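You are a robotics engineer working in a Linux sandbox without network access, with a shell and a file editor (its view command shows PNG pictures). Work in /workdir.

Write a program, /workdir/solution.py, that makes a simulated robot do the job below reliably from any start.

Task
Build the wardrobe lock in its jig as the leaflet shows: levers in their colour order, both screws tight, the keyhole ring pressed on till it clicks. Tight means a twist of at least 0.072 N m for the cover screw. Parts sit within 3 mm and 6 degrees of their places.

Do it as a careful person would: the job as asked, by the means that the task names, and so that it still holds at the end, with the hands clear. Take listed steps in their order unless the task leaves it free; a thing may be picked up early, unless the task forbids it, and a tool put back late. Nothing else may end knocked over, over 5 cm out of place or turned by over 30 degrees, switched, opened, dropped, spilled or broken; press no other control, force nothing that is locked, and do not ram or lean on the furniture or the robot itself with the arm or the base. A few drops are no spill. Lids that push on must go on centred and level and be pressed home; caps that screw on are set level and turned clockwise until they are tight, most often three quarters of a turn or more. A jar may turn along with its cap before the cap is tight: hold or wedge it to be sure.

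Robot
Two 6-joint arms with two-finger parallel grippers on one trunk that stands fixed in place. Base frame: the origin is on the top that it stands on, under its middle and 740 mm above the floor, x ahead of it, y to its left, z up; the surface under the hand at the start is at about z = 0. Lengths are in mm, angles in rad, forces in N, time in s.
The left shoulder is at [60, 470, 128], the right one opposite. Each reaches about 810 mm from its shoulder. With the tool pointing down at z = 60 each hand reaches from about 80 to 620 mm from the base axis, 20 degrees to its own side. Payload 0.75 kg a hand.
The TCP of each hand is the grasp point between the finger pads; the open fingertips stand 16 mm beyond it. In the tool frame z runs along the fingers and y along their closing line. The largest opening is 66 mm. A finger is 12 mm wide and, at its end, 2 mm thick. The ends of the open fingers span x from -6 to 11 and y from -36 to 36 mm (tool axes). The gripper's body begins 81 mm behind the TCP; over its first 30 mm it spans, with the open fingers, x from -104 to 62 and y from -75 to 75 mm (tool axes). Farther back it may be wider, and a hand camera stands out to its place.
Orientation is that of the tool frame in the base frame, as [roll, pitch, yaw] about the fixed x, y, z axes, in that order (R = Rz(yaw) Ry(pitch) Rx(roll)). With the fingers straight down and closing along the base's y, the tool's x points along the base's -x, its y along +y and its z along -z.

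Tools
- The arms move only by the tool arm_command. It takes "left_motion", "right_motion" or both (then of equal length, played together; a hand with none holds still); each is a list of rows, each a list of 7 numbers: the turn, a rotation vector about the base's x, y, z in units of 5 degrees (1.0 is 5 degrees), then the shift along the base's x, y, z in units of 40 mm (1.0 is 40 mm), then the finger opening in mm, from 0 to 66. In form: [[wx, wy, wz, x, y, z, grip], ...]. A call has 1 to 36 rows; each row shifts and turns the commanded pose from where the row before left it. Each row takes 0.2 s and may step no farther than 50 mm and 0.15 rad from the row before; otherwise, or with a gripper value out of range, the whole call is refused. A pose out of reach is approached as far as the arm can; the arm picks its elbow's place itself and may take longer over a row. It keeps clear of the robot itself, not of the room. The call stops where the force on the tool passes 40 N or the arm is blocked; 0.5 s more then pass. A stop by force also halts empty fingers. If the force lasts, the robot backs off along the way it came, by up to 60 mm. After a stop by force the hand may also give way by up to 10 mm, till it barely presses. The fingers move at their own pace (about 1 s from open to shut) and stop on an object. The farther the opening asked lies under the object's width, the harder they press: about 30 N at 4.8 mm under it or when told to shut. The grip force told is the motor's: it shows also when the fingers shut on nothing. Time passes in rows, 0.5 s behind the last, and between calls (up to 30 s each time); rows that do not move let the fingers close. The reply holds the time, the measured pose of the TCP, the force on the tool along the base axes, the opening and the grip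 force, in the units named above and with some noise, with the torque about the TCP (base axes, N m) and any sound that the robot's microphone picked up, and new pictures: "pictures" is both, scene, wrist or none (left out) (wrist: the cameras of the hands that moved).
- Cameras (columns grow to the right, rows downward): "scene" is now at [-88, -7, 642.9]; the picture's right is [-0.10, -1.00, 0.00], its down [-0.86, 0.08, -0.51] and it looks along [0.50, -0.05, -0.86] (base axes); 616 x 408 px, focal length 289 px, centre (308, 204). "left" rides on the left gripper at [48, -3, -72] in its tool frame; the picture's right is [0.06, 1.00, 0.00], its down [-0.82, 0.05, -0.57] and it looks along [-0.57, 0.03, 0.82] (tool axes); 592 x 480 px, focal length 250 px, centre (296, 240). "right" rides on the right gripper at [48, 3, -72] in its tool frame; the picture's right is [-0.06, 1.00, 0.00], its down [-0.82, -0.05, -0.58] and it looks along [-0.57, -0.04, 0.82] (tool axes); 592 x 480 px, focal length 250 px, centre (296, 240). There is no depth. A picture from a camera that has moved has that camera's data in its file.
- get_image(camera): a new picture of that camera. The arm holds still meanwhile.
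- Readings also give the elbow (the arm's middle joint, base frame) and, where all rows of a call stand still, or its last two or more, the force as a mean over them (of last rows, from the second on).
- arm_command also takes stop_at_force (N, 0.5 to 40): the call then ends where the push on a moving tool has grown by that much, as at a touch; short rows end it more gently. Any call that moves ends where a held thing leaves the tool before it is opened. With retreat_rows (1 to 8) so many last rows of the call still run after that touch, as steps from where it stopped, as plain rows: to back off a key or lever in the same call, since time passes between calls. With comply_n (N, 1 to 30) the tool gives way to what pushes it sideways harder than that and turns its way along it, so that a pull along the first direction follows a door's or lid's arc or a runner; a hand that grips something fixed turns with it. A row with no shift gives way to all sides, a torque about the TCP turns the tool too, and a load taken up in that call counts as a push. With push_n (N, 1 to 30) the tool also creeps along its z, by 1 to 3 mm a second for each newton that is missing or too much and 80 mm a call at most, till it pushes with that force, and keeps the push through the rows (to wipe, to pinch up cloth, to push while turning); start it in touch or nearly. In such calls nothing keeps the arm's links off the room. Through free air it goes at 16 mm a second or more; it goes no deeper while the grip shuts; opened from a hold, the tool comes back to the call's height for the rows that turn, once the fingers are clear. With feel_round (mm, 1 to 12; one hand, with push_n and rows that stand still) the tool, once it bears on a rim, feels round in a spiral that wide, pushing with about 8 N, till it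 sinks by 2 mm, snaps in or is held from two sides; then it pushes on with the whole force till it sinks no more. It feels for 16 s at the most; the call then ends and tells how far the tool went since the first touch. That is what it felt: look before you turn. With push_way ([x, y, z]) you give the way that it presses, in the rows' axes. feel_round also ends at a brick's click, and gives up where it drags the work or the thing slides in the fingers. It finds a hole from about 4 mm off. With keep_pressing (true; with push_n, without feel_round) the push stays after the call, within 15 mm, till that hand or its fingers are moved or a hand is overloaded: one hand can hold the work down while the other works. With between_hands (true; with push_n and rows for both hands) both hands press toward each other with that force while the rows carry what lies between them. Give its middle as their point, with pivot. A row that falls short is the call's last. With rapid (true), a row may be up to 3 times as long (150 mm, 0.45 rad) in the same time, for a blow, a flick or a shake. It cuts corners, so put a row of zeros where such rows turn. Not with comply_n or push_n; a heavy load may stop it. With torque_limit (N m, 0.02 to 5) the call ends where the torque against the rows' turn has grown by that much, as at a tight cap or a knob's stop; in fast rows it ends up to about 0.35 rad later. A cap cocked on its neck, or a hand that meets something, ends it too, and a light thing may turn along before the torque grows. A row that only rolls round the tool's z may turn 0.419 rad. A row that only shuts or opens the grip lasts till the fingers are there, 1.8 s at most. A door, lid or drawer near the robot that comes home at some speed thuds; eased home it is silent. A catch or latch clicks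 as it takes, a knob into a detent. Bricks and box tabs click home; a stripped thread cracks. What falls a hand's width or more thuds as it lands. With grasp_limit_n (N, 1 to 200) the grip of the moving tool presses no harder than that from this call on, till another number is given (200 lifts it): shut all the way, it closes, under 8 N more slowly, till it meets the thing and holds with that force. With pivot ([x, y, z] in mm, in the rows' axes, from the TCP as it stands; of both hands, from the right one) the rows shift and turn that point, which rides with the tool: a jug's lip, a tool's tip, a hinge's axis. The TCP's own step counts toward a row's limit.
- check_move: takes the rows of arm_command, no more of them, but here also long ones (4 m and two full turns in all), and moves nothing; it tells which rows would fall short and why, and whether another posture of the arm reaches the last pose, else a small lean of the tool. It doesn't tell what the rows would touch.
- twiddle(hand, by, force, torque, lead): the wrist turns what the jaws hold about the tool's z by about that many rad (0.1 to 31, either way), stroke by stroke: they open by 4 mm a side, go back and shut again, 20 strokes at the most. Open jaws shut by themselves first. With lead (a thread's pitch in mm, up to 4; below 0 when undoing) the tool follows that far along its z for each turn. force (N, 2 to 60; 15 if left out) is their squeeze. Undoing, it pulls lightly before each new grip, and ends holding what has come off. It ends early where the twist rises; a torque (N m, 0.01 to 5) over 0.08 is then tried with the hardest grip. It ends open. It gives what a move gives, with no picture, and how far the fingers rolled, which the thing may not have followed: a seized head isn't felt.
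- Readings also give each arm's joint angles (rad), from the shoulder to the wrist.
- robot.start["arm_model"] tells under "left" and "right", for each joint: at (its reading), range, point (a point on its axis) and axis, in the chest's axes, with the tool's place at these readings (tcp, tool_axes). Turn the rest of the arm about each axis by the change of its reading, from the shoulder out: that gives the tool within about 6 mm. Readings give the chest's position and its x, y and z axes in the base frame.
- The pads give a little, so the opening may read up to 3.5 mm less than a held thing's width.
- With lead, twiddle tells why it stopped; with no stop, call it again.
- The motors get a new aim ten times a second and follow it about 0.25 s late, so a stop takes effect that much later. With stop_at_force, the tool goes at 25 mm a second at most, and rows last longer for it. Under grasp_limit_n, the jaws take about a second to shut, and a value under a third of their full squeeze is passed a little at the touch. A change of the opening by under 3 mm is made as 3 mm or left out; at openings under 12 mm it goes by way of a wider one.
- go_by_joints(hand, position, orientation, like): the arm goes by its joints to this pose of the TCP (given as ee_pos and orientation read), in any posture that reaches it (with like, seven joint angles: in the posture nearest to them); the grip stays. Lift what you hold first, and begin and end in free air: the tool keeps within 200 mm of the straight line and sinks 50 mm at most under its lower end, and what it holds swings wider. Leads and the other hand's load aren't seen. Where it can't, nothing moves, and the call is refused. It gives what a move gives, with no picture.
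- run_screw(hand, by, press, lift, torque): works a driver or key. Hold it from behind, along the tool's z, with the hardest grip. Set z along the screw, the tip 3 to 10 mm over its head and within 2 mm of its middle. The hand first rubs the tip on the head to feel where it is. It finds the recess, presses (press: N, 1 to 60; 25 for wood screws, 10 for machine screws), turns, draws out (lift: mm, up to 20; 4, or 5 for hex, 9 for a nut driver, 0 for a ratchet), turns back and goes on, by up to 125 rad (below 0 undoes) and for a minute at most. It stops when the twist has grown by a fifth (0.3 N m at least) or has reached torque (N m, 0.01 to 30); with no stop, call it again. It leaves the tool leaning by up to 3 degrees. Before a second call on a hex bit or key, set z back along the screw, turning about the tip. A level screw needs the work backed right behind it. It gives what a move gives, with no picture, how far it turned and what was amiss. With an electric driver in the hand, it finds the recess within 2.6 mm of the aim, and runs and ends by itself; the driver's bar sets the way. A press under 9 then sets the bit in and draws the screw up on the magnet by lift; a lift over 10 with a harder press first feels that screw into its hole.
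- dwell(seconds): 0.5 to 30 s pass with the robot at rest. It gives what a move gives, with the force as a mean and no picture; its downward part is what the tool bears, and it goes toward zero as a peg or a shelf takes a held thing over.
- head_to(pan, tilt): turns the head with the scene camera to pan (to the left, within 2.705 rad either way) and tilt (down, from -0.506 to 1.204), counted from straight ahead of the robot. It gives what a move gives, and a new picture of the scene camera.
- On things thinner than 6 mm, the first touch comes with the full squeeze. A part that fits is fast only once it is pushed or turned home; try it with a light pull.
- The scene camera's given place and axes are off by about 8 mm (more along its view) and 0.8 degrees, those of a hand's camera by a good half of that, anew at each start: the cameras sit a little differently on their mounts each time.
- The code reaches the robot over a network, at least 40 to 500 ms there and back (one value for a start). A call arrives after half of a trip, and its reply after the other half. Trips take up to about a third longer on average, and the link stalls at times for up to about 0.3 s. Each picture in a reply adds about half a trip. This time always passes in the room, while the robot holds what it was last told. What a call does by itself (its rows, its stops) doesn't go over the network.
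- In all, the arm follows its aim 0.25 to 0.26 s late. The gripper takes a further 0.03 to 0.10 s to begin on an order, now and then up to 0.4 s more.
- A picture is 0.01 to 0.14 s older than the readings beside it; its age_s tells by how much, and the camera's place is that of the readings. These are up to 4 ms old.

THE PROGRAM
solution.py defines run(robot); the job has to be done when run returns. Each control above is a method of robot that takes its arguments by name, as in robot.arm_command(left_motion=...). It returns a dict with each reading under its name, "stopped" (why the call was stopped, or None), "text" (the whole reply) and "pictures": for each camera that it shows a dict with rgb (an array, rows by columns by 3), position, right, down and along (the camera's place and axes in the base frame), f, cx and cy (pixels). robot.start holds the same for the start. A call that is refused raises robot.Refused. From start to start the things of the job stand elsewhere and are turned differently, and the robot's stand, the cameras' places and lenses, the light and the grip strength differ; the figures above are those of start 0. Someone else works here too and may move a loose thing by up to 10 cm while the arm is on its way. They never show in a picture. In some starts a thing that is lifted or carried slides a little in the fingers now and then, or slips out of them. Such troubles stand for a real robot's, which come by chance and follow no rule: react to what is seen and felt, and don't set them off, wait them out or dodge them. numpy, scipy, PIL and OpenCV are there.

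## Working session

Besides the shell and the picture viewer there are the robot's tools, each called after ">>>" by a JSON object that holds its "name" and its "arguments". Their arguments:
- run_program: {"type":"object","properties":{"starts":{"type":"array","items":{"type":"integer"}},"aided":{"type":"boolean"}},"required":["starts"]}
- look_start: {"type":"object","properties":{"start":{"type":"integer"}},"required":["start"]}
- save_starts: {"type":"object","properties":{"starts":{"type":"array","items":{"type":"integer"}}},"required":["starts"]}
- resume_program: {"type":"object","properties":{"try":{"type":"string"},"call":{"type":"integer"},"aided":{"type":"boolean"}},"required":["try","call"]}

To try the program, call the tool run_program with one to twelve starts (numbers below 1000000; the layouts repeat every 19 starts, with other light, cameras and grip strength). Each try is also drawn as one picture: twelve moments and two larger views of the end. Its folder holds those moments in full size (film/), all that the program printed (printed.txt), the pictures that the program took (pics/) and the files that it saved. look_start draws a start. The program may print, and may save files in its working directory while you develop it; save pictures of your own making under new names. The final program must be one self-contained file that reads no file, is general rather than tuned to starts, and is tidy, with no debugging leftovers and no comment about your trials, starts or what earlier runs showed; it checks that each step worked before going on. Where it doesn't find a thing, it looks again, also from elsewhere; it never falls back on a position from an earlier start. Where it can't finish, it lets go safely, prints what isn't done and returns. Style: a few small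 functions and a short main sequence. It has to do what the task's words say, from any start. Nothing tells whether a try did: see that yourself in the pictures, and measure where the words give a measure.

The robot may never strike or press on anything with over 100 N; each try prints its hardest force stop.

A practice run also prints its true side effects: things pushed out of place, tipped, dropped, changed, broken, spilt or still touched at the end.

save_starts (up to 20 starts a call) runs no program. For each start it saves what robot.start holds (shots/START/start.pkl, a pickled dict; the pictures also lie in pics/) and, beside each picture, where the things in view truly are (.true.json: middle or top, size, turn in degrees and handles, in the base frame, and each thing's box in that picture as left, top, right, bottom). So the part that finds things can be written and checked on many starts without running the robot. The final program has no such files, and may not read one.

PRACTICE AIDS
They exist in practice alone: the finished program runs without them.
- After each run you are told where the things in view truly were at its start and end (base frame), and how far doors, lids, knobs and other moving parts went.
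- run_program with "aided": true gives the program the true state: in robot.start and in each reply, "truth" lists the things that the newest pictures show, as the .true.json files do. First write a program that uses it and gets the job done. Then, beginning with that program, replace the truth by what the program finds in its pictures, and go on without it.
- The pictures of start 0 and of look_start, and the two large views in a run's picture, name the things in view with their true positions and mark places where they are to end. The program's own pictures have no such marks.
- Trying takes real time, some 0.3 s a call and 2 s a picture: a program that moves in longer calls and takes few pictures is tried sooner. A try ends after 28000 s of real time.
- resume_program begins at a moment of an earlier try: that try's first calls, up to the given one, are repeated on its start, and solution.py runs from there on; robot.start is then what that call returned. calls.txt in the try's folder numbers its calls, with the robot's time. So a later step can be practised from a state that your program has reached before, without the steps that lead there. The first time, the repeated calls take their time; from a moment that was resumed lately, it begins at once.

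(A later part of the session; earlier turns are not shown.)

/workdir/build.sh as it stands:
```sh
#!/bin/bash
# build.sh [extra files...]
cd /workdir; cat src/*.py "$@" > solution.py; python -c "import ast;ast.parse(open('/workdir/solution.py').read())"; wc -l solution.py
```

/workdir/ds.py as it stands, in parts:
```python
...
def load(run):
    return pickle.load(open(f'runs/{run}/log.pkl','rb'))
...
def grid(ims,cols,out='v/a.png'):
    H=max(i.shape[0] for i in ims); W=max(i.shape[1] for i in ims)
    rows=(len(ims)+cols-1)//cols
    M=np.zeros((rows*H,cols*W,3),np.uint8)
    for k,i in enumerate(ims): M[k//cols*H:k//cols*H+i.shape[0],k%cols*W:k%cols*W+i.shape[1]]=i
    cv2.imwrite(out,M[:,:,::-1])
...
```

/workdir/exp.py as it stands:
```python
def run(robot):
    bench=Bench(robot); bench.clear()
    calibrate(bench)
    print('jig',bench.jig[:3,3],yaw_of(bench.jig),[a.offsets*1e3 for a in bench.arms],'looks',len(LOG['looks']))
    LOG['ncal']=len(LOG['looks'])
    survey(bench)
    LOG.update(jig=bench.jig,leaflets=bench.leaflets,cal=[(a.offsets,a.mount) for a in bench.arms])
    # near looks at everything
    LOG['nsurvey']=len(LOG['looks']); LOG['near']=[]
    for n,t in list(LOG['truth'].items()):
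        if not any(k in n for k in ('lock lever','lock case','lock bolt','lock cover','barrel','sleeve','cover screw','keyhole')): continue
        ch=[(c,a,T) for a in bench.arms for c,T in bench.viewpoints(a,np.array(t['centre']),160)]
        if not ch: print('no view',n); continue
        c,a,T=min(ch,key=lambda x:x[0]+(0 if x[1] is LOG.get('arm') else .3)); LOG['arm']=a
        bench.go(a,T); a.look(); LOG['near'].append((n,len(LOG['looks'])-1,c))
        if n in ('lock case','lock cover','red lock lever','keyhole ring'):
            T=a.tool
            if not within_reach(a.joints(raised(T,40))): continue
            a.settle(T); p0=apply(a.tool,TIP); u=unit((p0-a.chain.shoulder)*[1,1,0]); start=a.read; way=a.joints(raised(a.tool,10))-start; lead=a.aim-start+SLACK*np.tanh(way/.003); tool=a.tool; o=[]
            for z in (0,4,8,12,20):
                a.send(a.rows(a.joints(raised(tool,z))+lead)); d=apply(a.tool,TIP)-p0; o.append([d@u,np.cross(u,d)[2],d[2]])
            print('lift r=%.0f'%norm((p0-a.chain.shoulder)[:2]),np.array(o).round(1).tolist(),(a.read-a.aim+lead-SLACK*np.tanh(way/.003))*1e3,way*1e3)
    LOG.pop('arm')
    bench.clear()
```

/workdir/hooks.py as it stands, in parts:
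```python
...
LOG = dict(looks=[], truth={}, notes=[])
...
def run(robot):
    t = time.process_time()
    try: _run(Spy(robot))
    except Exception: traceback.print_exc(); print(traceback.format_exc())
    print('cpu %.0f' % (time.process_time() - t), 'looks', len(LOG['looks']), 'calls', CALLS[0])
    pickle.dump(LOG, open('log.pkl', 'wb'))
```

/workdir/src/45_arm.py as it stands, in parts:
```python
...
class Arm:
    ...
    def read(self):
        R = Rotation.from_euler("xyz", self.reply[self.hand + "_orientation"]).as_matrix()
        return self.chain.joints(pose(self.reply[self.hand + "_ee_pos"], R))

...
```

```bash
cd /workdir && for f in src/45* src/50* src/55*; do echo "#### $f"; cat $f; done; cat dev.py ds.py
```

```text
#### src/45_arm.py


# ---------------------------------------------------------------- the arms

LOW = np.array([-0.9, -0.3, 0.5, -1.4, 0.3, -2.93])
HIGH = np.array([2.3, 1.12, 2.9, 1.4, 2.05, 2.93])
WIND_UP = np.array([0.012, 0, 0, 0.015, 0, 0.015])  # loads the joints that hardly turn on the way down
SLACK = np.array([0.005, 0.028, 0.018, 0.008, 0.011, 0.008])  # what friction swallows when a joint turns back
OPEN = 66


def within_reach(q):
    return bool((q > LOW).all() and (q < HIGH).all())


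def raised(T, z):
    return shift(z=z) @ T


class Arm:
    """One arm. Joint angles are as the motors read them; poses are true ones, once calibrated."""

    def __init__(self, robot, hand):
        self.robot, self.hand, self.reply = robot, hand, robot.start
        self.chain, self.offsets, self.opening = Chain(robot.start, hand), np.zeros(6), OPEN
        self.aim = self.read
        self.mount = inv(self.tool) @ View(robot.start["pictures"][hand]).camera
        self.home = self.joints(shift(380, -420 * self.chain.sense, 230) @ DOWN)

    @property
    def read(self):
        R = Rotation.from_euler("xyz", self.reply[self.hand + "_orientation"]).as_matrix()
        return self.chain.joints(pose(self.reply[self.hand + "_ee_pos"], R))

    @property
    def tool(self):
        return self.tool_at(self.read)

    @property
    def width(self):
        return self.reply[self.hand + "_width"]

    def tool_at(self, q):
        return self.chain.tool(q + self.offsets)

    def joints(self, T):
        return self.chain.joints(T) - self.offsets

    def rows(self, q, count=None):
        """Rows that take the aim to the joint angles q."""
        def steps(n):
            poses = [self.chain.tool(between) for between in np.linspace(self.aim, q, n + 1)]
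            return np.array([np.r_[to_twist(b @ inv(a))[3:] / rad(5), (b - a)[:3, 3] / 40]
                             for a, b in zip(poses, poses[1:])])
        longest = norm(steps(6).reshape(6, 2, 3), axis=2).max(0)
        rows = steps(max(count or 1, int(6 * (longest / (1.55, 0.9)).max()) + 1))
        self.aim = np.array(q)
        return [[*row, self.opening] for row in rows.tolist()]

    def rest(self, count=1):
        return [[0.0] * 6 + [self.opening]] * count

    def send(self, rows, **options):
        """Play the rows. False if they were cut short; the aim is then where the arm stands."""
        for first in range(0, len(rows), 36):
            self.reply = self.robot.arm_command(**{self.hand + "_motion": rows[first:first + 36]}, **options)
            if self.reply["stopped"] or "out of reach" in self.reply["text"]:
                self.aim = self.read
                return False
        return True

    def use(self, tool, **options):
        """Call one of the robot's own routines, which leave the aim where the arm stands."""
        self.reply = getattr(self.robot, tool)(hand=self.hand, **options)
        self.aim = self.read
        return self.reply

    def grip(self, opening):
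        self.opening = float(np.clip(opening, 0, OPEN))
        self.send(self.rest(2))

    def look(self):
        self.picture = self.robot.get_image(camera=self.hand)["pictures"][self.hand]
        return self.view()

    def view(self):
        view = View(self.picture, self.tool @ self.mount)
        mask_fingers(view, self.tool, self.width)
        return view

    def descent(self, T, rise):
        """Rows that come down on T from above, with every joint loaded the way it will go on."""
        top, middle, end = (self.joints(raised(T, z)) for z in (rise, 0.55 * rise, 0))
        wound = top + WIND_UP * np.where(middle > end - 1e-6, 1, -1)
        return self.rows(wound, 2) + self.rest() + self.rows(middle, 2) + self.rows(end, 4)

    def settle(self, T, point=TIP, tolerance=0.5, rise=32):
        """Come down on T again and again until the point (in the tool's frame) is on its place."""
        for attempt in range(10):
            if not self.send(self.descent(T, rise)):
                return False
            miss = apply(self.tool, point) - apply(T, point)
            if norm(miss[:2]) < tolerance * (1 + 0.1 * attempt) and -2 < miss[2] < 4:
                break
            self.aim += (self.read - self.aim) * max(1 / (attempt + 1.4), 0.35)
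        return True

    def lower(self, T, overrun=8):
        """Go straight down to T, pressing lightly if need be. Returns the height that is left."""
        below = 0
        rows = self.rows(self.joints(T), int((self.tool[2, 3] - T[2, 3]) / 4) + 1)
        while self.send(rows) and below < overrun and (left := self.tool[2, 3] - T[2, 3]) > 0.8:
            below += np.clip(left, 1.5, 4)
            rows = self.rows(self.joints(raised(T, -below)))
        return self.tool[2, 3] - T[2, 3]

    def lift(self, height=32):
        """Go straight up, taking up the joints' slack first."""
        start, tool = self.read, self.tool
        way = self.joints(raised(tool, 10)) - start
        lead = self.aim - start + SLACK * np.tanh(way / 0.003)
        rows = []
        for z in np.linspace(0, height, 5):
            rows += self.rows(np.clip(self.joints(raised(tool, z)) + lead, LOW - 0.1, HIGH + 0.08))
        return self.send(rows)
#### src/50_bench.py


# ---------------------------------------------------------------- the bench and the ways over it

TRAVEL_HEIGHT = 105
JIG_TOP = 10.5
# Balls round the hand in the tool's frame: x, y, z, radius.
BODY = np.array([(-86, 0, -99, 24), (-86, 0, -125, 24), (-50, 0, -110, 28), (46, 0, -80, 20), (0, 0, -112, 32),
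                 (0, 58, -99, 22), (0, -58, -99, 22), (0, 0, -150, 40), (0, 0, -200, 45),
                 (0, 35, -50, 26), (0, -35, -50, 26), (3, 30, 5, 10), (3, -30, 5, 10)])


class Bench:
    """What is known of the workplace."""

    def __init__(self, robot):
        self.robot, self.arms = robot, [Arm(robot, hand) for hand in ("right", "left")]
        self.jig, self.views, self.parts = None, [], []
        self.leaflets = np.array([(1e4, 0.0)])  # points along the feet of the leaflets, which lean back

    def room(self, arm, q):
        """How far the arm stays from the leaflets, the mast, its own stand and the things on the table."""
        places, _, tool = arm.chain.frames(q + arm.offsets)
        x, y, z = np.vstack([apply(tool, BODY[:, :3]), np.linspace(places[3], places[2], 4)]).T
        radius = np.r_[BODY[:, 3], [40] * 4]
        ahead = (self.leaflets[:, :1] + 0.35 * z - x).clip(0) * 0.94
        leaflet = np.sqrt(ahead ** 2 + (self.leaflets[:, 1:] - y) ** 2 + (z - 270).clip(0) ** 2).min(0)
        mast = np.hypot(x, y) - np.where(z < 75, 45, 25)
        stand = np.maximum(np.hypot(x - places[0, 0], y - places[0, 1]) - 100, z - 170)
        table = np.where(np.r_[BODY[:, 2] < -60, [True] * 4], z - 22, 1e3)
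        return (np.min([leaflet, mast, stand, table], 0) - radius).min()

    def aloft(self, arm, q):
        """Joint angles over q with the fingertips at the height of travel."""
        tool = arm.tool_at(q)
        tool = raised(tool, max(0, TRAVEL_HEIGHT - apply(tool, TIP)[2]))
        inward = unit((arm.chain.shoulder - tool[:3, 3]) * (1, 1, 0))
        for step in (0, 10, -10, 20, -20, 35, -35, 50, -50):
            if within_reach(above := arm.joints(pose(step * inward) @ tool)):
                return above
        return np.clip(arm.joints(tool), LOW, HIGH)

    def way(self, arm, q):
        """Joint waypoints to q at the height of travel, round the leaflets and the mast."""
        start, end = self.aloft(arm, arm.aim), self.aloft(arm, q)
        inner = arm.joints(shift(270, -200 * arm.chain.sense, 170) @ DOWN)
        middle = self.aloft(arm, (start + end) / 2)
        corners = [np.r_[inner[:5], roll] for roll in (start[5], end[5])]
        enough = min(25, self.room(arm, start) - 3, self.room(arm, end) - 3)
        for via in ([middle], corners[:1], corners[1:], corners):
            way = [start, *via, end]
            if all(self.room(arm, between) > enough for a, b in zip(way, way[1:]) for between in np.linspace(a, b, 9)):
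                break
        return way

    def clear(self, but=None):
        """Send the arms home, all but one."""
        for arm in self.arms:
            if arm is not but and np.abs(arm.aim - arm.home).max() > 0.15:
                arm.send(sum((arm.rows(q) for q in self.way(arm, arm.home)), []))

    def go(self, arm, T):
        """Travel to T and come down on it. False if the move was cut short."""
        self.clear(but=arm)
        top = arm.joints(raised(T, 32))
        near = norm(arm.tool[:2, 3] - T[:2, 3]) < 12 and np.abs(top - arm.aim)[3:].max() < 0.25
        rows = sum((arm.rows(q) for q in ([] if near else self.way(arm, top))), [])
        if not arm.send(rows + arm.descent(T, 32) + arm.rest()):
            return False
        arm.aim = arm.read
        return True

    def strain(self, arm, T, rise=32):
        """A cost for working at T: infinite if the arm cannot, high if it is cramped there."""
        low, high = arm.joints(T), arm.joints(raised(T, rise))
        if not (within_reach(low) and within_reach(high)):
            return np.inf
        room = self.room(arm, low)
        stretch = max(0, 0.95 - high[2]) ** 2 * 8 + max(0, -0.1 - high[1]) * 6 + 0.03 * low[5] ** 2
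        return np.inf if room < 0 else stretch + 6 * np.exp(-room / 10)

    def viewpoints(self, arm, target, distance):
        """Tool poses that show the target clear of the fingers, each with a cost."""
        ray = arm.mount[:3, :3] @ unit(np.array([0, -0.42, 1]))
        for yaw in range(-180, 180, 15):
            for pitch in (-25, -11, 5, 20, 35):
                T = turn("z", yaw) @ turn("y", -pitch) @ DOWN
                T[:3, 3] = target - T[:3, :3] @ (arm.mount[:3, 3] + ray * distance)
                if apply(T, TIP)[2] > 62 and np.isfinite(cost := self.strain(arm, T)):
                    yield cost + 4 * (1 + T[2, :3] @ ray), T
#### src/55_calibrate.py


# ---------------------------------------------------------------- getting to know the bench

class Unfinished(Exception):
    """The job cannot be taken further."""


def read_scene(bench):
    """Find the jig's middle and the leaflets' feet in a picture from the head."""
    for pan, tilt in ((0, 1.0), (0.3, 0.9), (-0.3, 1.1)):
        view = View(bench.robot.head_to(pan=pan, tilt=tilt)["pictures"]["scene"])
        grid = np.stack(np.meshgrid(np.arange(0, 720, 3), np.arange(-480, 480, 3), [0], indexing="ij"), -1)[:, :, 0]
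        warmth = view.sample(view.tint, view.project(grid))[..., 0]
        near = (grid[..., 0] < 450) & (np.abs(grid[..., 1]) < 300)
        warmth -= np.percentile(warmth[near], 60)
        blue = cv2.blur(-warmth.clip(-1, 0), (53, 31)) * near
        if blue.max() > 0.4:
            middle = grid[blue > 0.95 * blue.max()].mean(0)
            pale = (warmth < -0.22) & (grid[..., 0] > middle[0] + 110)
            pale = cv2.morphologyEx(pale.astype("u1"), cv2.MORPH_CLOSE, np.ones((3, 3)))
            pale = cv2.morphologyEx(pale, cv2.MORPH_OPEN, np.ones((9, 51)))
            feet = grid[pale.argmax(0), np.arange(grid.shape[1]), :2][pale.any(0)]
            bench.leaflets = np.vstack([bench.leaflets, feet[::4]])
            return shift(*middle[:2], JIG_TOP)
    raise Unfinished("the jig was not found")


def adjust(bench, sightings, guess):
    """Fit the jig's pose and each arm's joint offsets and camera mount to the sightings of the jig."""
    about = pose(TIP)
    sigma = np.r_[spread(30, 0.3, 0.05, 8), np.tile(np.r_[0.015, 0.012, 0.012, [0.04] * 3, spread(0.3, 0.3, 0.2, 0.2)], 2)]

    def assume(x):
        x = x * sigma
        bench.jig = guess @ from_twist(x[:6])
        for arm, own in zip(bench.arms, x[6:].reshape(2, 12)):
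            arm.offsets, arm.mount = own[:6], about @ from_twist(own[6:]) @ inv(about) @ arm.mount_by_fingers

    def misfit(x):
        assume(x)
        return np.concatenate([weight @ to_twist(inv(bench.jig) @ arm.tool_at(q) @ arm.mount @ seen)
                               for arm, q, seen, weight in sightings] + [x])

    assume(least_squares(misfit, np.zeros(len(sigma)), loss="soft_l1", f_scale=2, ftol=1e-3).x)


def sight_jig(bench, view, first):
    """The jig's fit in the view. An arm's first sighting is sought widely."""
    fit = locate(view, JIG, [bench.jig @ turn("z", a) for a in (-2, 0, 2)], 16, spread(8, 8, 3, 3), heights=(-6, 0, 6))
    if first:
        turned = [bench.jig @ turn("z", a) for a in range(0, 360, 5)]
        fit = locate(view, JIG, turned, 60, spread(12, 12, 5, 5), keep=6)
    for _ in range(3 if first else fit.score < 0.7):
        leaning = [fit.T @ turn("x", a) @ turn("y", b) for a in (-4, 0, 4) for b in (-4, 0, 4)]
        fit = max(fit, locate(view, JIG, leaning, 16, spread(8, 8, 3, 3), heights=(-8, 0, 8)), key=lambda f: f.score)
    return fit


def calibrate(bench):
    """Look at the jig from several sides with each hand. This places the jig and corrects the arms."""
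    rough = bench.jig = read_scene(bench)
    sightings, guess = [], None
    for arm in bench.arms:
        arm.mount_by_fingers = arm.mount
    for arm in bench.arms:
        nominal, mounts, taken, good = arm.mount, [], [], 0
        choices = [c for d in (185, 230) for c in bench.viewpoints(arm, bench.jig[:3, 3], d) if c[0] < 2.5]
        while good < 6:
            if len(taken) == 12 or not choices:
                raise Unfinished(f"the {arm.hand} hand's camera could not make out the jig")
            def novelty(choice):
                q = arm.joints(choice[1])
                return min([norm((q - other) * (3, 2, 2, 2.5, 2.5, 1)) for other in taken], default=0) - 0.4 * choice[0]
            bench.go(arm, max(choices, key=novelty)[1])
            taken.append(arm.read)
            arm.look()
            mounts.append(find_mount(arm.picture, nominal, arm.width))
            arm.mount = arm.mount_by_fingers = max(mounts, key=lambda mount: mount[1])[0]
            view = arm.view()
            fit = sight_jig(bench, view, first=good == 0)
            if fit.score > 0.58 and fit.count > 100:
                covariance = inv(fit.information + 1e-3 * np.eye(6)) + np.diag(spread(0.15, 0.15, 0.05, 0.05) ** 2)
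                sightings.append((arm, arm.read, inv(view.camera) @ fit.T, np.linalg.cholesky(inv(covariance)).T))
                guess = shift(*fit.T[:2, 3], JIG_TOP) @ turn("z", yaw_of(fit.T)) if guess is None else guess
                adjust(bench, sightings, guess)
                good += 1
    bench.leaflets += (bench.jig - rough)[:2, 3].clip(-20, 20)


def survey(bench, distance=300):
    """Take pictures until the whole table in front of the robot has been seen."""
    spots = np.stack(np.meshgrid(np.arange(0, 560, 20), np.arange(-340, 370, 20), [0]), -1).reshape(-1, 3)
    before_leaflet = spots[:, 0] < bench.leaflets[np.abs(bench.leaflets[:, 1] - spots[:, 1:2]).argmin(1), 0]
    spots = spots[before_leaflet & (norm(spots, axis=1) > 70)]
    for arm in bench.arms:
        bench.clear(but=arm)
        arm.grip(OPEN)
        own = spots[spots[:, 1] * arm.chain.sense < 15]
        probe, choices = arm.view(), []
        for target in own[np.random.default_rng(len(bench.views)).choice(len(own), 14)]:
            for cost, T in sorted(bench.viewpoints(arm, target, distance), key=lambda choice: choice[0])[:12]:
                probe.camera = T @ arm.mount
                seen = probe.sees(own) & (norm(own - probe.eye, axis=1) < 1.3 * min(distance, probe.eye[2]))
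                choices.append((seen, T))
        unseen = np.ones(len(own), bool)
        for _ in range(8):
            seen, T = max(choices, key=lambda choice: (choice[0] & unseen).sum())
            if (seen & unseen).sum() < 3:
                break
            bench.go(arm, T)
            bench.views.append(arm.look())
            unseen &= ~seen
import glob,pickle,sys,json,time
for _f in sorted(glob.glob('/workdir/src/*.py')):
    exec(compile(open(_f).read(),_f,'exec'))
from ds import *
np.set_printoptions(precision=2,suppress=True,linewidth=160)
def overlay(view,items,s=3,box=None,others=(),label=None,margin=15):
    im=view.rgb; allp=[]
    for shape,T in items:
        P,t=visible_edges(view,shape,T,others)
        if len(P): allp.append(view.project(apply(T,P)))
    allp=np.vstack(allp) if allp else np.array([[0,0],[591,479.]])
    if box is None:
        x0,y0=np.maximum(allp.min(0)-margin,0).astype(int); x1,y1=np.minimum(allp.max(0)+margin,im.shape[1::-1]).astype(int)
    else: x0,y0,x1,y1=box
    if s>20: s=s/max(x1-x0,y1-y0)
    c=crop(im,x0,y0,x1,y1,s,label,0,0.7)
    for u,v in allp:
        cv2.circle(c,(int((u-x0+.5)*s*16-8),int((v-y0+.5)*s*16-8)),12,(255,0,0),-1,cv2.LINE_AA,4)
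    return c
def bundle(make,params,free,obs,iters=8,reaches=(3,2,1.5,1,1,.8,.7,.7),psig=1.0):
    """obs: list of [view,T]; refines params and poses"""
    p0=dict(params)
    for it in range(iters):
        reach=reaches[min(it,len(reaches)-1)]
        sh=make(params); eps=1e-4
        shs=[make({**params,k:params[k]+eps}) for k in free]
        n=len(free); H=np.eye(n)/psig**2; g=np.array([p0[k]-params[k] for k in free])/psig**2
        back=[];sc=[]
        for o in obs:
            view,T=o[:2]
            f=fit_edges([view],sh,T,spread(10,10,5,5),reaches=(reach,reach)); T=o[1]=f.T; sc.append(f.score)
            eye=apply(inv(T),view.eye); P,t=sh.edges(eye)
            keep=view.sees(apply(T,P))&(norm(np.cross(t,unit(P-eye)),axis=1)>.25)&~sh.hides(P,eye)
            off,st,J=edge_terms(view,P[keep],t[keep],T,reach)
            K=[]
            for s2 in shs:
                P2,_=s2.edges(eye)
                K.append(((P2-P)[keep]/eps*J[:,:3]).sum(1) if len(P2)==len(P) else np.zeros(keep.sum()))
            K=np.array(K).T; w=st/(1+(off/(.6*reach))**2)**2
            A=J.T*w@J+np.diag(1/spread(10,10,5,5)**2); B=J.T*w@K
            H+=K.T*w@K-B.T@np.linalg.solve(A,B); g+=K.T@(w*off)-B.T@np.linalg.solve(A,J.T@(w*off))
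            back.append((A,B,J.T@(w*off)))
        d=np.linalg.solve(H,g)
        for k,x in zip(free,d): params[k]+=x
        for o,(A,B,b) in zip(obs,back): o[1]=o[1]@from_twist(np.linalg.solve(A,b-B@d))
    print('scores',np.array(sc)); sd=np.sqrt(np.diag(inv(H)))
    print(', '.join(f'{k}={params[k]:.2f}({s:.2f})' for k,s in zip(free,sd)))
    return params
def rough_mask(view):
    g=cv2.GaussianBlur(view.rgb.astype('f4').max(2),(0,0),1)
    m=np.zeros(g.shape,'u1')
    cv2.fillPoly(m,[np.array([[0,215],[215,175],[222,215],[140,480],[0,480]]),np.array([[592,225],[365,180],[358,220],[440,480],[592,480]])],1)
    view.free=1-m
    return view
def multi(v,sh,T,r=8,n=1,sig=spread(8,6,3,4),reaches=(10,7,5,4,3,2,1.5,1.5),yaws=(0,)):
    best=None
    for dx in np.linspace(-r,r,2*n+1):
      for dy in np.linspace(-r,r,2*n+1):
       for a in yaws:
        f=fit_edges([v],sh,shift(dx,dy,0)@T@turn('z',a),sig,reaches=reaches)
        if best is None or f.score>best.score: best=f
    return best
def V(r): return rough_mask(View(r['pictures'][r['h']]))
def toolT(r,h): return pose(r[h+'_ee_pos'],Rotation.from_euler('xyz',r[h+'_orientation']).as_matrix())
def nominal(r,h): return inv(toolT(r,h))@View(r['pictures'][h]).camera
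def HV(r,mount,h=None,tool=None):
    h=h or r['h']; tool=toolT(r,h) if tool is None else tool
    v=View(r['pictures'][h],tool@mount); mask_fingers(v,tool,r[h+'_width']); return v
JIGS={0:(300,-80),1:(200,20),2:(250,-80),3:(250,-30),4:(200,20),5:(250,-30),6:(250,-30),7:(250,-30),8:(250,-130),9:(250,-30),10:(300,20),11:(300,20),12:(300,-80),13:(200,20),14:(200,20),15:(250,20),16:(300,-80),17:(250,-130),18:(250,20)}
import pickle,numpy as np,cv2
def load(run):
    return pickle.load(open(f'runs/{run}/log.pkl','rb'))
def img(r): return r['pictures'][r['h']]['rgb']
def grid(ims,cols,out='v/a.png'):
    H=max(i.shape[0] for i in ims); W=max(i.shape[1] for i in ims)
    rows=(len(ims)+cols-1)//cols
    M=np.zeros((rows*H,cols*W,3),np.uint8)
    for k,i in enumerate(ims): M[k//cols*H:k//cols*H+i.shape[0],k%cols*W:k%cols*W+i.shape[1]]=i
    cv2.imwrite(out,M[:,:,::-1])
def crop(im,x0,y0,x1,y1,s,label=None,ticks=20,gamma=0.75):
    c=cv2.resize(im[y0:y1,x0:x1],None,fx=s,fy=s,interpolation=cv2.INTER_CUBIC)
    c=(255*(c/255.)**gamma).astype(np.uint8)
    if ticks:
        for x in range(-(-x0//ticks)*ticks,x1,ticks):
            X=int((x-x0+.5)*s); cv2.line(c,(X,0),(X,6),(0,255,255),1); cv2.putText(c,str(x),(X-10,16),0,0.33,(0,255,255),1)
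        for y in range(-(-y0//ticks)*ticks,y1,ticks):
            Y=int((y-y0+.5)*s); cv2.line(c,(0,Y),(6,Y),(0,255,255),1); cv2.putText(c,str(y),(8,Y+3),0,0.33,(0,255,255),1)
    if label is not None: cv2.putText(c,str(label),(35,35),0,0.6,(255,255,0),2)
    return c
def camT(p):
    T=np.eye(4); T[:3,:3]=np.array([p['right'],p['down'],p['along']]).T; T[:3,3]=p['position']; return T
def rect(im,Tco,f,z,x0,x1,y0,y1,s,step=10,label=None):
    # Tco: object->camera ; output x right, y up
    xs=x0+(np.arange(int((x1-x0)*s))+.5)/s; ys=y1-(np.arange(int((y1-y0)*s))+.5)/s
    X,Y=np.meshgrid(xs,ys); P=np.stack([X,Y,X*0+z],-1)@Tco[:3,:3].T+Tco[:3,3]
    u=P[...,0]/P[...,2]*f+im.shape[1]/2-.5; v=P[...,1]/P[...,2]*f+im.shape[0]/2-.5
    c=cv2.remap(im,u.astype('f4'),v.astype('f4'),cv2.INTER_CUBIC)
    c=(255*(c/255.)**0.75).astype(np.uint8)
    if step:
      for x in range(-(-x0//step)*step,x1,step):
        cv2.putText(c,str(x),(int((x-x0)*s)-8,12),0,0.35,(0,255,255),1)
        for y in range(-(-y0//step)*step,y1,step):
            cv2.circle(c,(int((x-x0)*s),int((y1-y)*s)),1,(255,0,255),-1)
      for y in range(-(-y0//step)*step,y1,step): cv2.putText(c,str(y),(0,int((y1-y)*s)+4),0,0.35,(0,255,255),1)
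    if label is not None: cv2.putText(c,str(label),(35,35),0,0.6,(255,255,0),2)
    return c
def T4(p,yaw=0):
    a=np.radians(yaw); T=np.eye(4); T[:2,:2]=[[np.cos(a),-np.sin(a)],[np.sin(a),np.cos(a)]]; T[:3,3]=p; return T
```

```bash
cd /workdir && sed -i 's/range(3 if first else fit.score < 0.7)/range(3 if first else int(fit.score < 0.7))/' src/55_calibrate.py && sed -i 's/traceback.print_exc(); print(traceback.format_exc())/print(traceback.format_exc())/' hooks.py && ./build.sh exp.py hooks.py
```

```text
899 solution.py
```

>>> {"name": "run_program", "arguments": {"starts": [11,17], "aided": true}}

```text
start 11: the program ran to its end; ended at 322 s after 121 calls; force stops 0; side effects: none; picture: runs/012_start11/film.png
truly, at the start (base frame, mm): lock case middle [268.0, -181.0, 27.0], turned -146.0 degrees; lock bolt middle [363.0, -189.0, 31.0], turned -90.0 degrees; guide sleeve middle [488.0, 88.0, 9.0], turned -96.0 degrees; key barrel middle [203.0, 160.0, 14.0], turned 97.0 degrees; red lock lever middle [406.0, 311.0, 23.0], turned -92.0 degrees; white lock lever middle [282.0, 208.0, 23.0], turned -90.0 degrees; blue lock lever middle [347.0, 309.0, 23.0], turned -84.0 degrees; purple lock lever middle [401.0, 203.0, 23.0], turned -91.0 degrees; green lock lever middle [280.0, 308.0, 23.0], turned -90.0 degrees; black lock lever middle [341.0, 208.0, 23.0], turned -90.0 degrees; lock cover middle [429.0, -193.0, 23.0], turned -91.0 degrees; cover screw middle [492.0, 256.0, 4.0], turned -82.0 degrees; keyhole ring middle [508.0, -236.0, 4.0], turned -108.0 degrees; lock leaflet middle [629.0, 31.0, 133.0], turned -90.0 degrees; cross screwdriver middle [251.0, -364.0, 15.0], turned 7.0 degrees; new spring middle [293.0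, 560.0, 20.0], turned -90.0 degrees
truly, at the end (base frame, mm): lock case middle [268.0, -181.0, 27.0], turned -146.0 degrees; lock bolt middle [363.0, -189.0, 31.0], turned -90.0 degrees; key barrel middle [203.0, 160.0, 14.0], turned 97.0 degrees; red lock lever middle [406.0, 311.0, 23.0], turned -92.0 degrees; white lock lever middle [282.0, 208.0, 23.0], turned -90.0 degrees; blue lock lever middle [347.0, 309.0, 23.0], turned -84.0 degrees; purple lock lever middle [401.0, 203.0, 23.0], turned -91.0 degrees; green lock lever middle [280.0, 308.0, 23.0], turned -90.0 degrees; black lock lever middle [341.0, 208.0, 23.0], turned -90.0 degrees; lock cover middle [429.0, -193.0, 23.0], turned -91.0 degrees; cover screw middle [492.0, 256.0, 4.0], turned -82.0 degrees; cover screw middle [440.0, -294.0, 4.0], turned 4.0 degrees; keyhole ring middle [508.0, -236.0, 4.0], turned -108.0 degrees; cross screwdriver middle [251.0, -364.0, 15.0], turned 7.0 degrees; new spring middle [293.0, 560.0, 20.0], turned -90.0 degrees; bridge plate middle [333.0, 740.0, 92.0], turned -90.0 degrees
jig [295.88  24.14  10.92] -89.05931975263462 [array([-11.91,  -4.46,   3.16,  57.09,   9.83,  44.4 ]), array([ 11.65,   7.89,  -7.25, -58.03,  68.15, -51.9 ])] looks 12
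lift r=375 [[-0.1, 0.1, 0.3], [-0.8, -0.2, 2.7], [0.3, -0.1, 6.8], [-0.1, 0.0, 9.9], [-0.9, -0.4, 17.8]] [ -0.47  29.08  24.39  -1.02 -15.4   -4.2 ] [  0.    -9.92 -20.6   -0.08  30.52   0.58]
lift r=397 [[-1.1, 0.7, 0.5], [-1.0, 0.5, 3.6], [-0.6, 0.2, 6.5], [-0.6, 0.5, 10.8], [-1.7, 0.7, 18.4]] [ -1.1   26.15  26.63  -1.97 -14.52   8.67] [  0.   -10.06 -19.68   0.4   29.61  -2.85]
lift r=478 [[0.3, -0.3, 3.8], [0.4, -0.3, 4.6], [0.3, -0.2, 7.5], [-0.4, -0.2, 9.0], [-0.8, -0.2, 15.7]] [ -0.84  34.88  19.86   1.33 -10.46   5.35] [  0.    -5.76 -23.67  -0.08  29.27  -3.1 ]
lift r=500 [[-0.1, -0.2, 0.5], [-0.2, 0.0, 1.3], [-0.6, 0.2, 3.1], [-0.9, 0.2, 6.7], [-0.6, 0.3, 14.9]] [  0.17  35.64  22.15   4.24 -15.05  -5.24] [  0.    -8.77 -19.34  -1.26  27.63   5.31]
cpu 15 looks 34 calls 121

start 17: the program ran to its end; ended at 343 s after 123 calls; force stops 0; side effects: none; picture: runs/012_start17/film.png
truly, at the start (base frame, mm): lock case middle [152.0, -184.0, 21.0], turned -35.0 degrees; lock bolt middle [313.0, -339.0, 31.0], turned -90.0 degrees; key barrel middle [367.0, -115.0, 23.0], turned 102.0 degrees; red lock lever middle [351.0, 158.0, 23.0], turned -90.0 degrees; white lock lever middle [232.0, 58.0, 23.0], turned -90.0 degrees; blue lock lever middle [290.0, 158.0, 23.0], turned -90.0 degrees; purple lock lever middle [334.0, 74.0, 18.0], turned -96.0 degrees; green lock lever middle [230.0, 158.0, 23.0], turned -90.0 degrees; black lock lever middle [276.0, 71.0, 18.0], turned -92.0 degrees; lock cover middle [380.0, -341.0, 23.0], turned -91.0 degrees; keyhole ring middle [54.0, -306.0, 4.0], turned 72.0 degrees; lock leaflet middle [573.0, -136.0, 133.0], turned -89.0 degrees; new spring middle [243.0, 410.0, 20.0], turned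 -90.0 degrees; cross screwdriver middle [284.0, -487.0, 15.0], turned 32.0 degrees
truly, at the end (base frame, mm): lock case middle [152.0, -184.0, 21.0], turned -35.0 degrees; lock bolt middle [313.0, -339.0, 31.0], turned -90.0 degrees; key barrel middle [367.0, -115.0, 23.0], turned 102.0 degrees; red lock lever middle [351.0, 158.0, 23.0], turned -90.0 degrees; white lock lever middle [232.0, 58.0, 23.0], turned -90.0 degrees; blue lock lever middle [290.0, 158.0, 23.0], turned -90.0 degrees; purple lock lever middle [334.0, 74.0, 18.0], turned -96.0 degrees; green lock lever middle [230.0, 158.0, 23.0], turned -90.0 degrees; black lock lever middle [276.0, 71.0, 18.0], turned -92.0 degrees; lock cover middle [380.0, -341.0, 23.0], turned -91.0 degrees; cover screw middle [204.0, -16.0, 4.0], turned 103.0 degrees; cover screw middle [444.0, -29.0, 4.0], turned -3.0 degrees; keyhole ring middle [54.0, -306.0, 4.0], turned 72.0 degrees; latch tongue middle [293.0, 590.0, 87.0], turned -90.0 degrees; bridge plate middle [283.0, 590.0, 92.0], turned -90.0 degrees; new spring middle [243.0, 410.0, 20.0], turned -90.0 degrees
jig [ 251.19 -131.57   10.57] -89.85074707360228 [array([ 11.42,   7.68,   0.42, -43.29,   8.68,  11.56]), array([ 13.18,  -2.94,   4.4 , -13.95, -24.39,  -1.53])] looks 12
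lift r=316 [[-0.1, -0.6, 0.1], [-0.7, -0.9, 3.4], [-0.4, -0.9, 7.5], [0.2, -0.9, 10.9], [-0.4, -1.9, 19.5]] [-5.63 31.2  16.36 -0.63 -6.71  4.79] [  0.   -10.83 -21.83   0.03  32.66  -0.14]
lift r=452 [[1.7, -0.2, 2.5], [1.6, 0.5, 5.4], [1.7, 0.6, 7.8], [1.9, 0.6, 11.3], [1.1, 0.4, 17.9]] [ -1.37  35.61  12.23   0.57 -10.     5.64] [  0.    -7.51 -21.44   0.03  28.92  -1.23]
lift r=360 [[-0.1, -0.1, -0.0], [0.1, -0.1, 2.9], [-0.3, -0.4, 5.4], [-0.3, -0.2, 9.8], [-0.3, -0.4, 17.7]] [-0.85 35.01 17.47 -1.62 -9.16 11.57] [ -0.   -10.26 -20.84   0.48  30.95  -3.06]
lift r=201 [[0.0, 0.1, -0.0], [0.2, -0.0, 2.5], [-0.1, 0.1, 6.9], [0.8, 0.1, 11.3], [0.7, 0.0, 18.9]] [  0.81  33.36  16.85  -0.66 -13.25   1.25] [  0.   -18.49 -17.78  -0.03  36.27   0.26]
cpu 14 looks 33 calls 123
```

```bash
cd /workdir && cat > t.py <<'E'
from dev import *
L=load('012_start17')
print(L['ncal'],L['nsurvey'],L['near'])
for k,t in L['truth'].items(): print(k,{a:b for a,b in t.items() if a not in('name','box')})
ims=[cv2.imdecode(l['jpg'],1) for l in L['looks']]
grid([cv2.resize(i,None,fx=.75,fy=.75,interpolation=cv2.INTER_AREA) for i in ims[L['ncal']:L['nsurvey']]],4)
E
python t.py
```

```text
12 19 [('lock case', 19, np.float64(0.0013929693574926062)), ('lock bolt', 20, np.float64(0.0016616747559618816)), ('key barrel', 21, np.float64(0.013925991648329498)), ('red lock lever', 22, np.float64(0.0032369984182053935)), ('white lock lever', 23, np.float64(0.0013988837965678532)), ('blue lock lever', 24, np.float64(0.0013008712158268715)), ('purple lock lever', 25, np.float64(0.02471185699180717)), ('green lock lever', 26, np.float64(0.001054356336922215)), ('black lock lever', 27, np.float64(0.0010814134957179231)), ('lock cover', 28, np.float64(0.012967119284254551)), ('keyhole ring', 29, np.float64(0.2254910562794702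)), ('guide sleeve', 30, np.float64(0.28614275136972156)), ('cover screw[56. -4.]', 31, np.float64(0.19303784214727515)), ('cover screw[26. -2.]', 32, np.float64(0.010838614991490504))]
lock case {'centre': [152.0, -184.0, 21.0], 'size': [104.0, 58.0, 29.0], 'yaw': -35.0, 'tilt': 7, 'foot_top_z': [0.0, 42.0]}
lock bolt {'centre': [313.0, -339.0, 31.0], 'size': [110.0, 20.0, 17.0], 'yaw': -90.0, 'tilt': 0, 'foot_top_z': [22.0, 39.0]}
key barrel {'centre': [367.0, -115.0, 23.0], 'size': [12.0, 12.0, 28.0], 'yaw': 102.0, 'tilt': 0, 'foot_top_z': [9.0, 37.0]}
red lock lever {'centre': [351.0, 158.0, 23.0], 'size': [64.0, 27.0, 2.0], 'yaw': -90.0, 'tilt': 0, 'foot_top_z': [22.0, 24.0]}
white lock lever {'centre': [232.0, 58.0, 23.0], 'size': [64.0, 24.0, 2.0], 'yaw': -90.0, 'tilt': 0, 'foot_top_z': [22.0, 24.0]}
blue lock lever {'centre': [290.0, 158.0, 23.0], 'size': [64.0, 29.0, 2.0], 'yaw': -90.0, 'tilt': 0, 'foot_top_z': [22.0, 24.0]}
purple lock lever {'centre': [334.0, 74.0, 18.0], 'size': [64.0, 25.0, 2.0], 'yaw': -96.0, 'tilt': 24, 'foot_top_z': [10.0, 26.0]}
green lock lever {'centre': [230.0, 158.0, 23.0], 'size': [64.0, 28.0, 2.0], 'yaw': -90.0, 'tilt': 0, 'foot_top_z': [22.0, 24.0]}
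black lock lever {'centre': [276.0, 71.0, 18.0], 'size': [64.0, 26.0, 2.0], 'yaw': -92.0, 'tilt': 25, 'foot_top_z': [11.0, 26.0]}
lock cover {'centre': [380.0, -341.0, 23.0], 'size': [104.0, 58.0, 2.0], 'yaw': -91.0, 'tilt': 0, 'foot_top_z': [22.0, 24.0]}
keyhole ring {'centre': [54.0, -306.0, 4.0], 'size': [22.0, 22.0, 8.0], 'yaw': 72.0, 'tilt': 0, 'foot_top_z': [0.0, 8.0]}
lock leaflet {'centre': [573.0, -136.0, 133.0], 'size': [420.0, 193.0, 265.0], 'yaw': -89.0, 'tilt': 0, 'foot_top_z': [0.0, 265.0]}
new spring {'centre': [243.0, 410.0, 20.0], 'size': [24.0, 24.0, 16.0], 'yaw': -90.0, 'tilt': 0, 'foot_top_z': [12.0, 28.0]}
cross screwdriver {'centre': [284.0, -487.0, 15.0], 'size': [204.0, 34.0, 31.0], 'yaw': 32.0, 'tilt': 0, 'foot_top_z': [0.0, 31.0], 'handles': [[236.0, -517.0, 15.0]]}
bridge plate {'centre': [283.0, 590.0, 92.0], 'size': [102.0, 26.0, 4.0], 'yaw': -90.0, 'tilt': 0, 'foot_top_z': [90.0, 94.0]}
latch tongue {'centre': [293.0, 590.0, 87.0], 'size': [36.0, 56.0, 4.0], 'yaw': -90.0, 'tilt': 0, 'foot_top_z': [85.0, 89.0]}
handle leaflet {'centre': [581.0, 590.0, 133.0], 'size': [420.0, 193.0, 265.0], 'yaw': -90.0, 'tilt': 0, 'foot_top_z': [0.0, 265.0]}
guide sleeve {'centre': [163.0, 159.0, 9.0], 'size': [11.0, 11.0, 17.0], 'yaw': 0.0, 'tilt': 0, 'foot_top_z': [0.0, 17.0]}
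cover screw[56. -4.] {'centre': [444.0, -29.0, 4.0], 'size': [9.0, 9.0, 14.0], 'yaw': -3.0, 'tilt': 75, 'foot_top_z': [-4.0, 11.0]}
cover screw[26. -2.] {'centre': [204.0, -16.0, 4.0], 'size': [9.0, 9.0, 14.0], 'yaw': 103.0, 'tilt': 75, 'foot_top_z': [-3.0, 10.0]}
```

View /workdir/v/a.png

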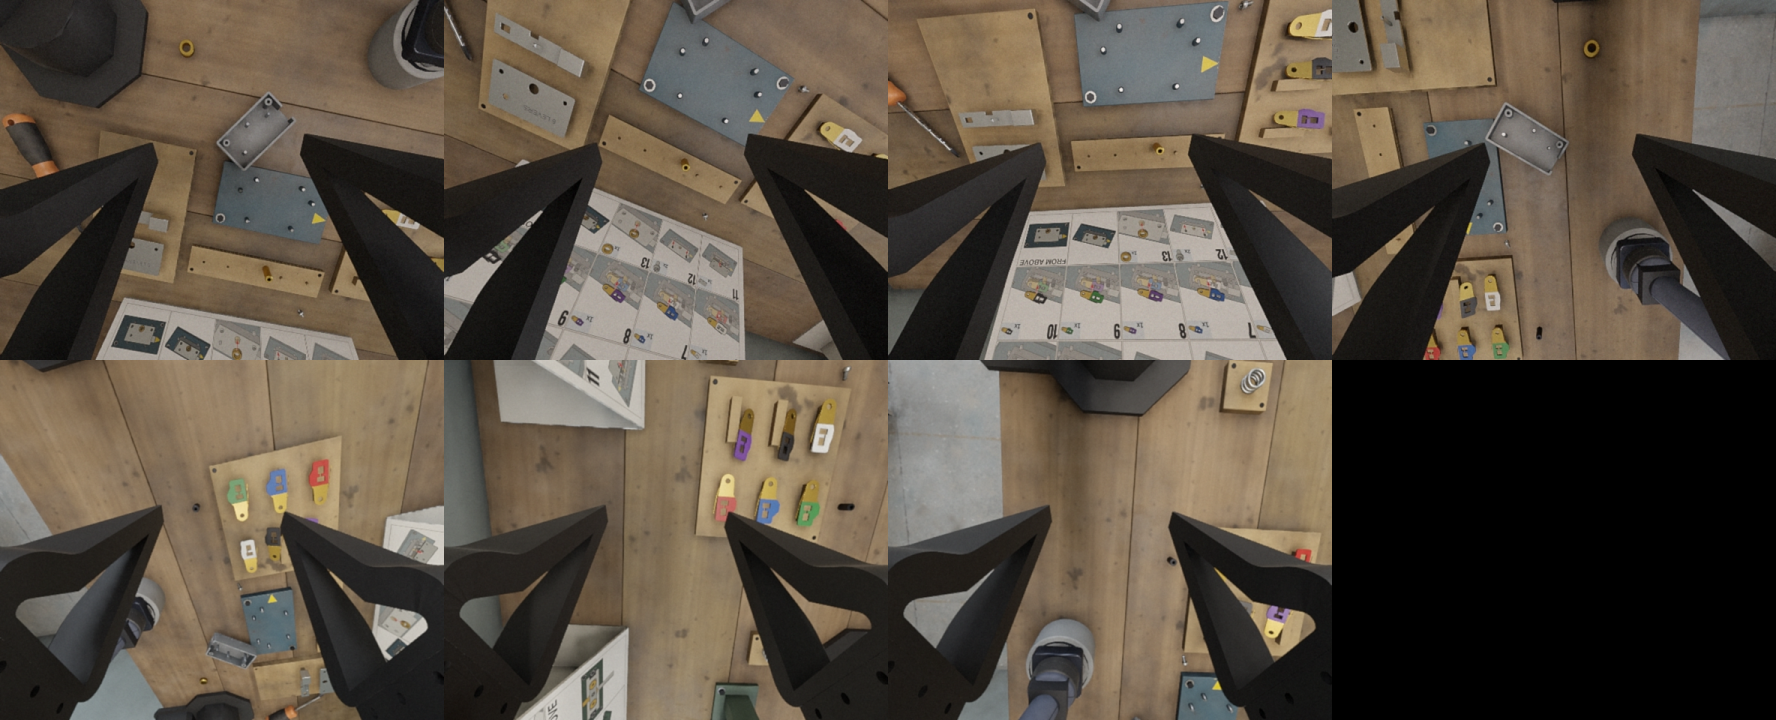

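```bash
cd /workdir && python - <<'E'
s=open('exp.py').read()
i=s.index("        if n in ('lock case'"); j=s.index("    LOG.pop('arm')")
open('exp.py','w').write(s[:i]+s[j:])
E
./build.sh exp.py hooks.py
```

```text
892 solution.py
```

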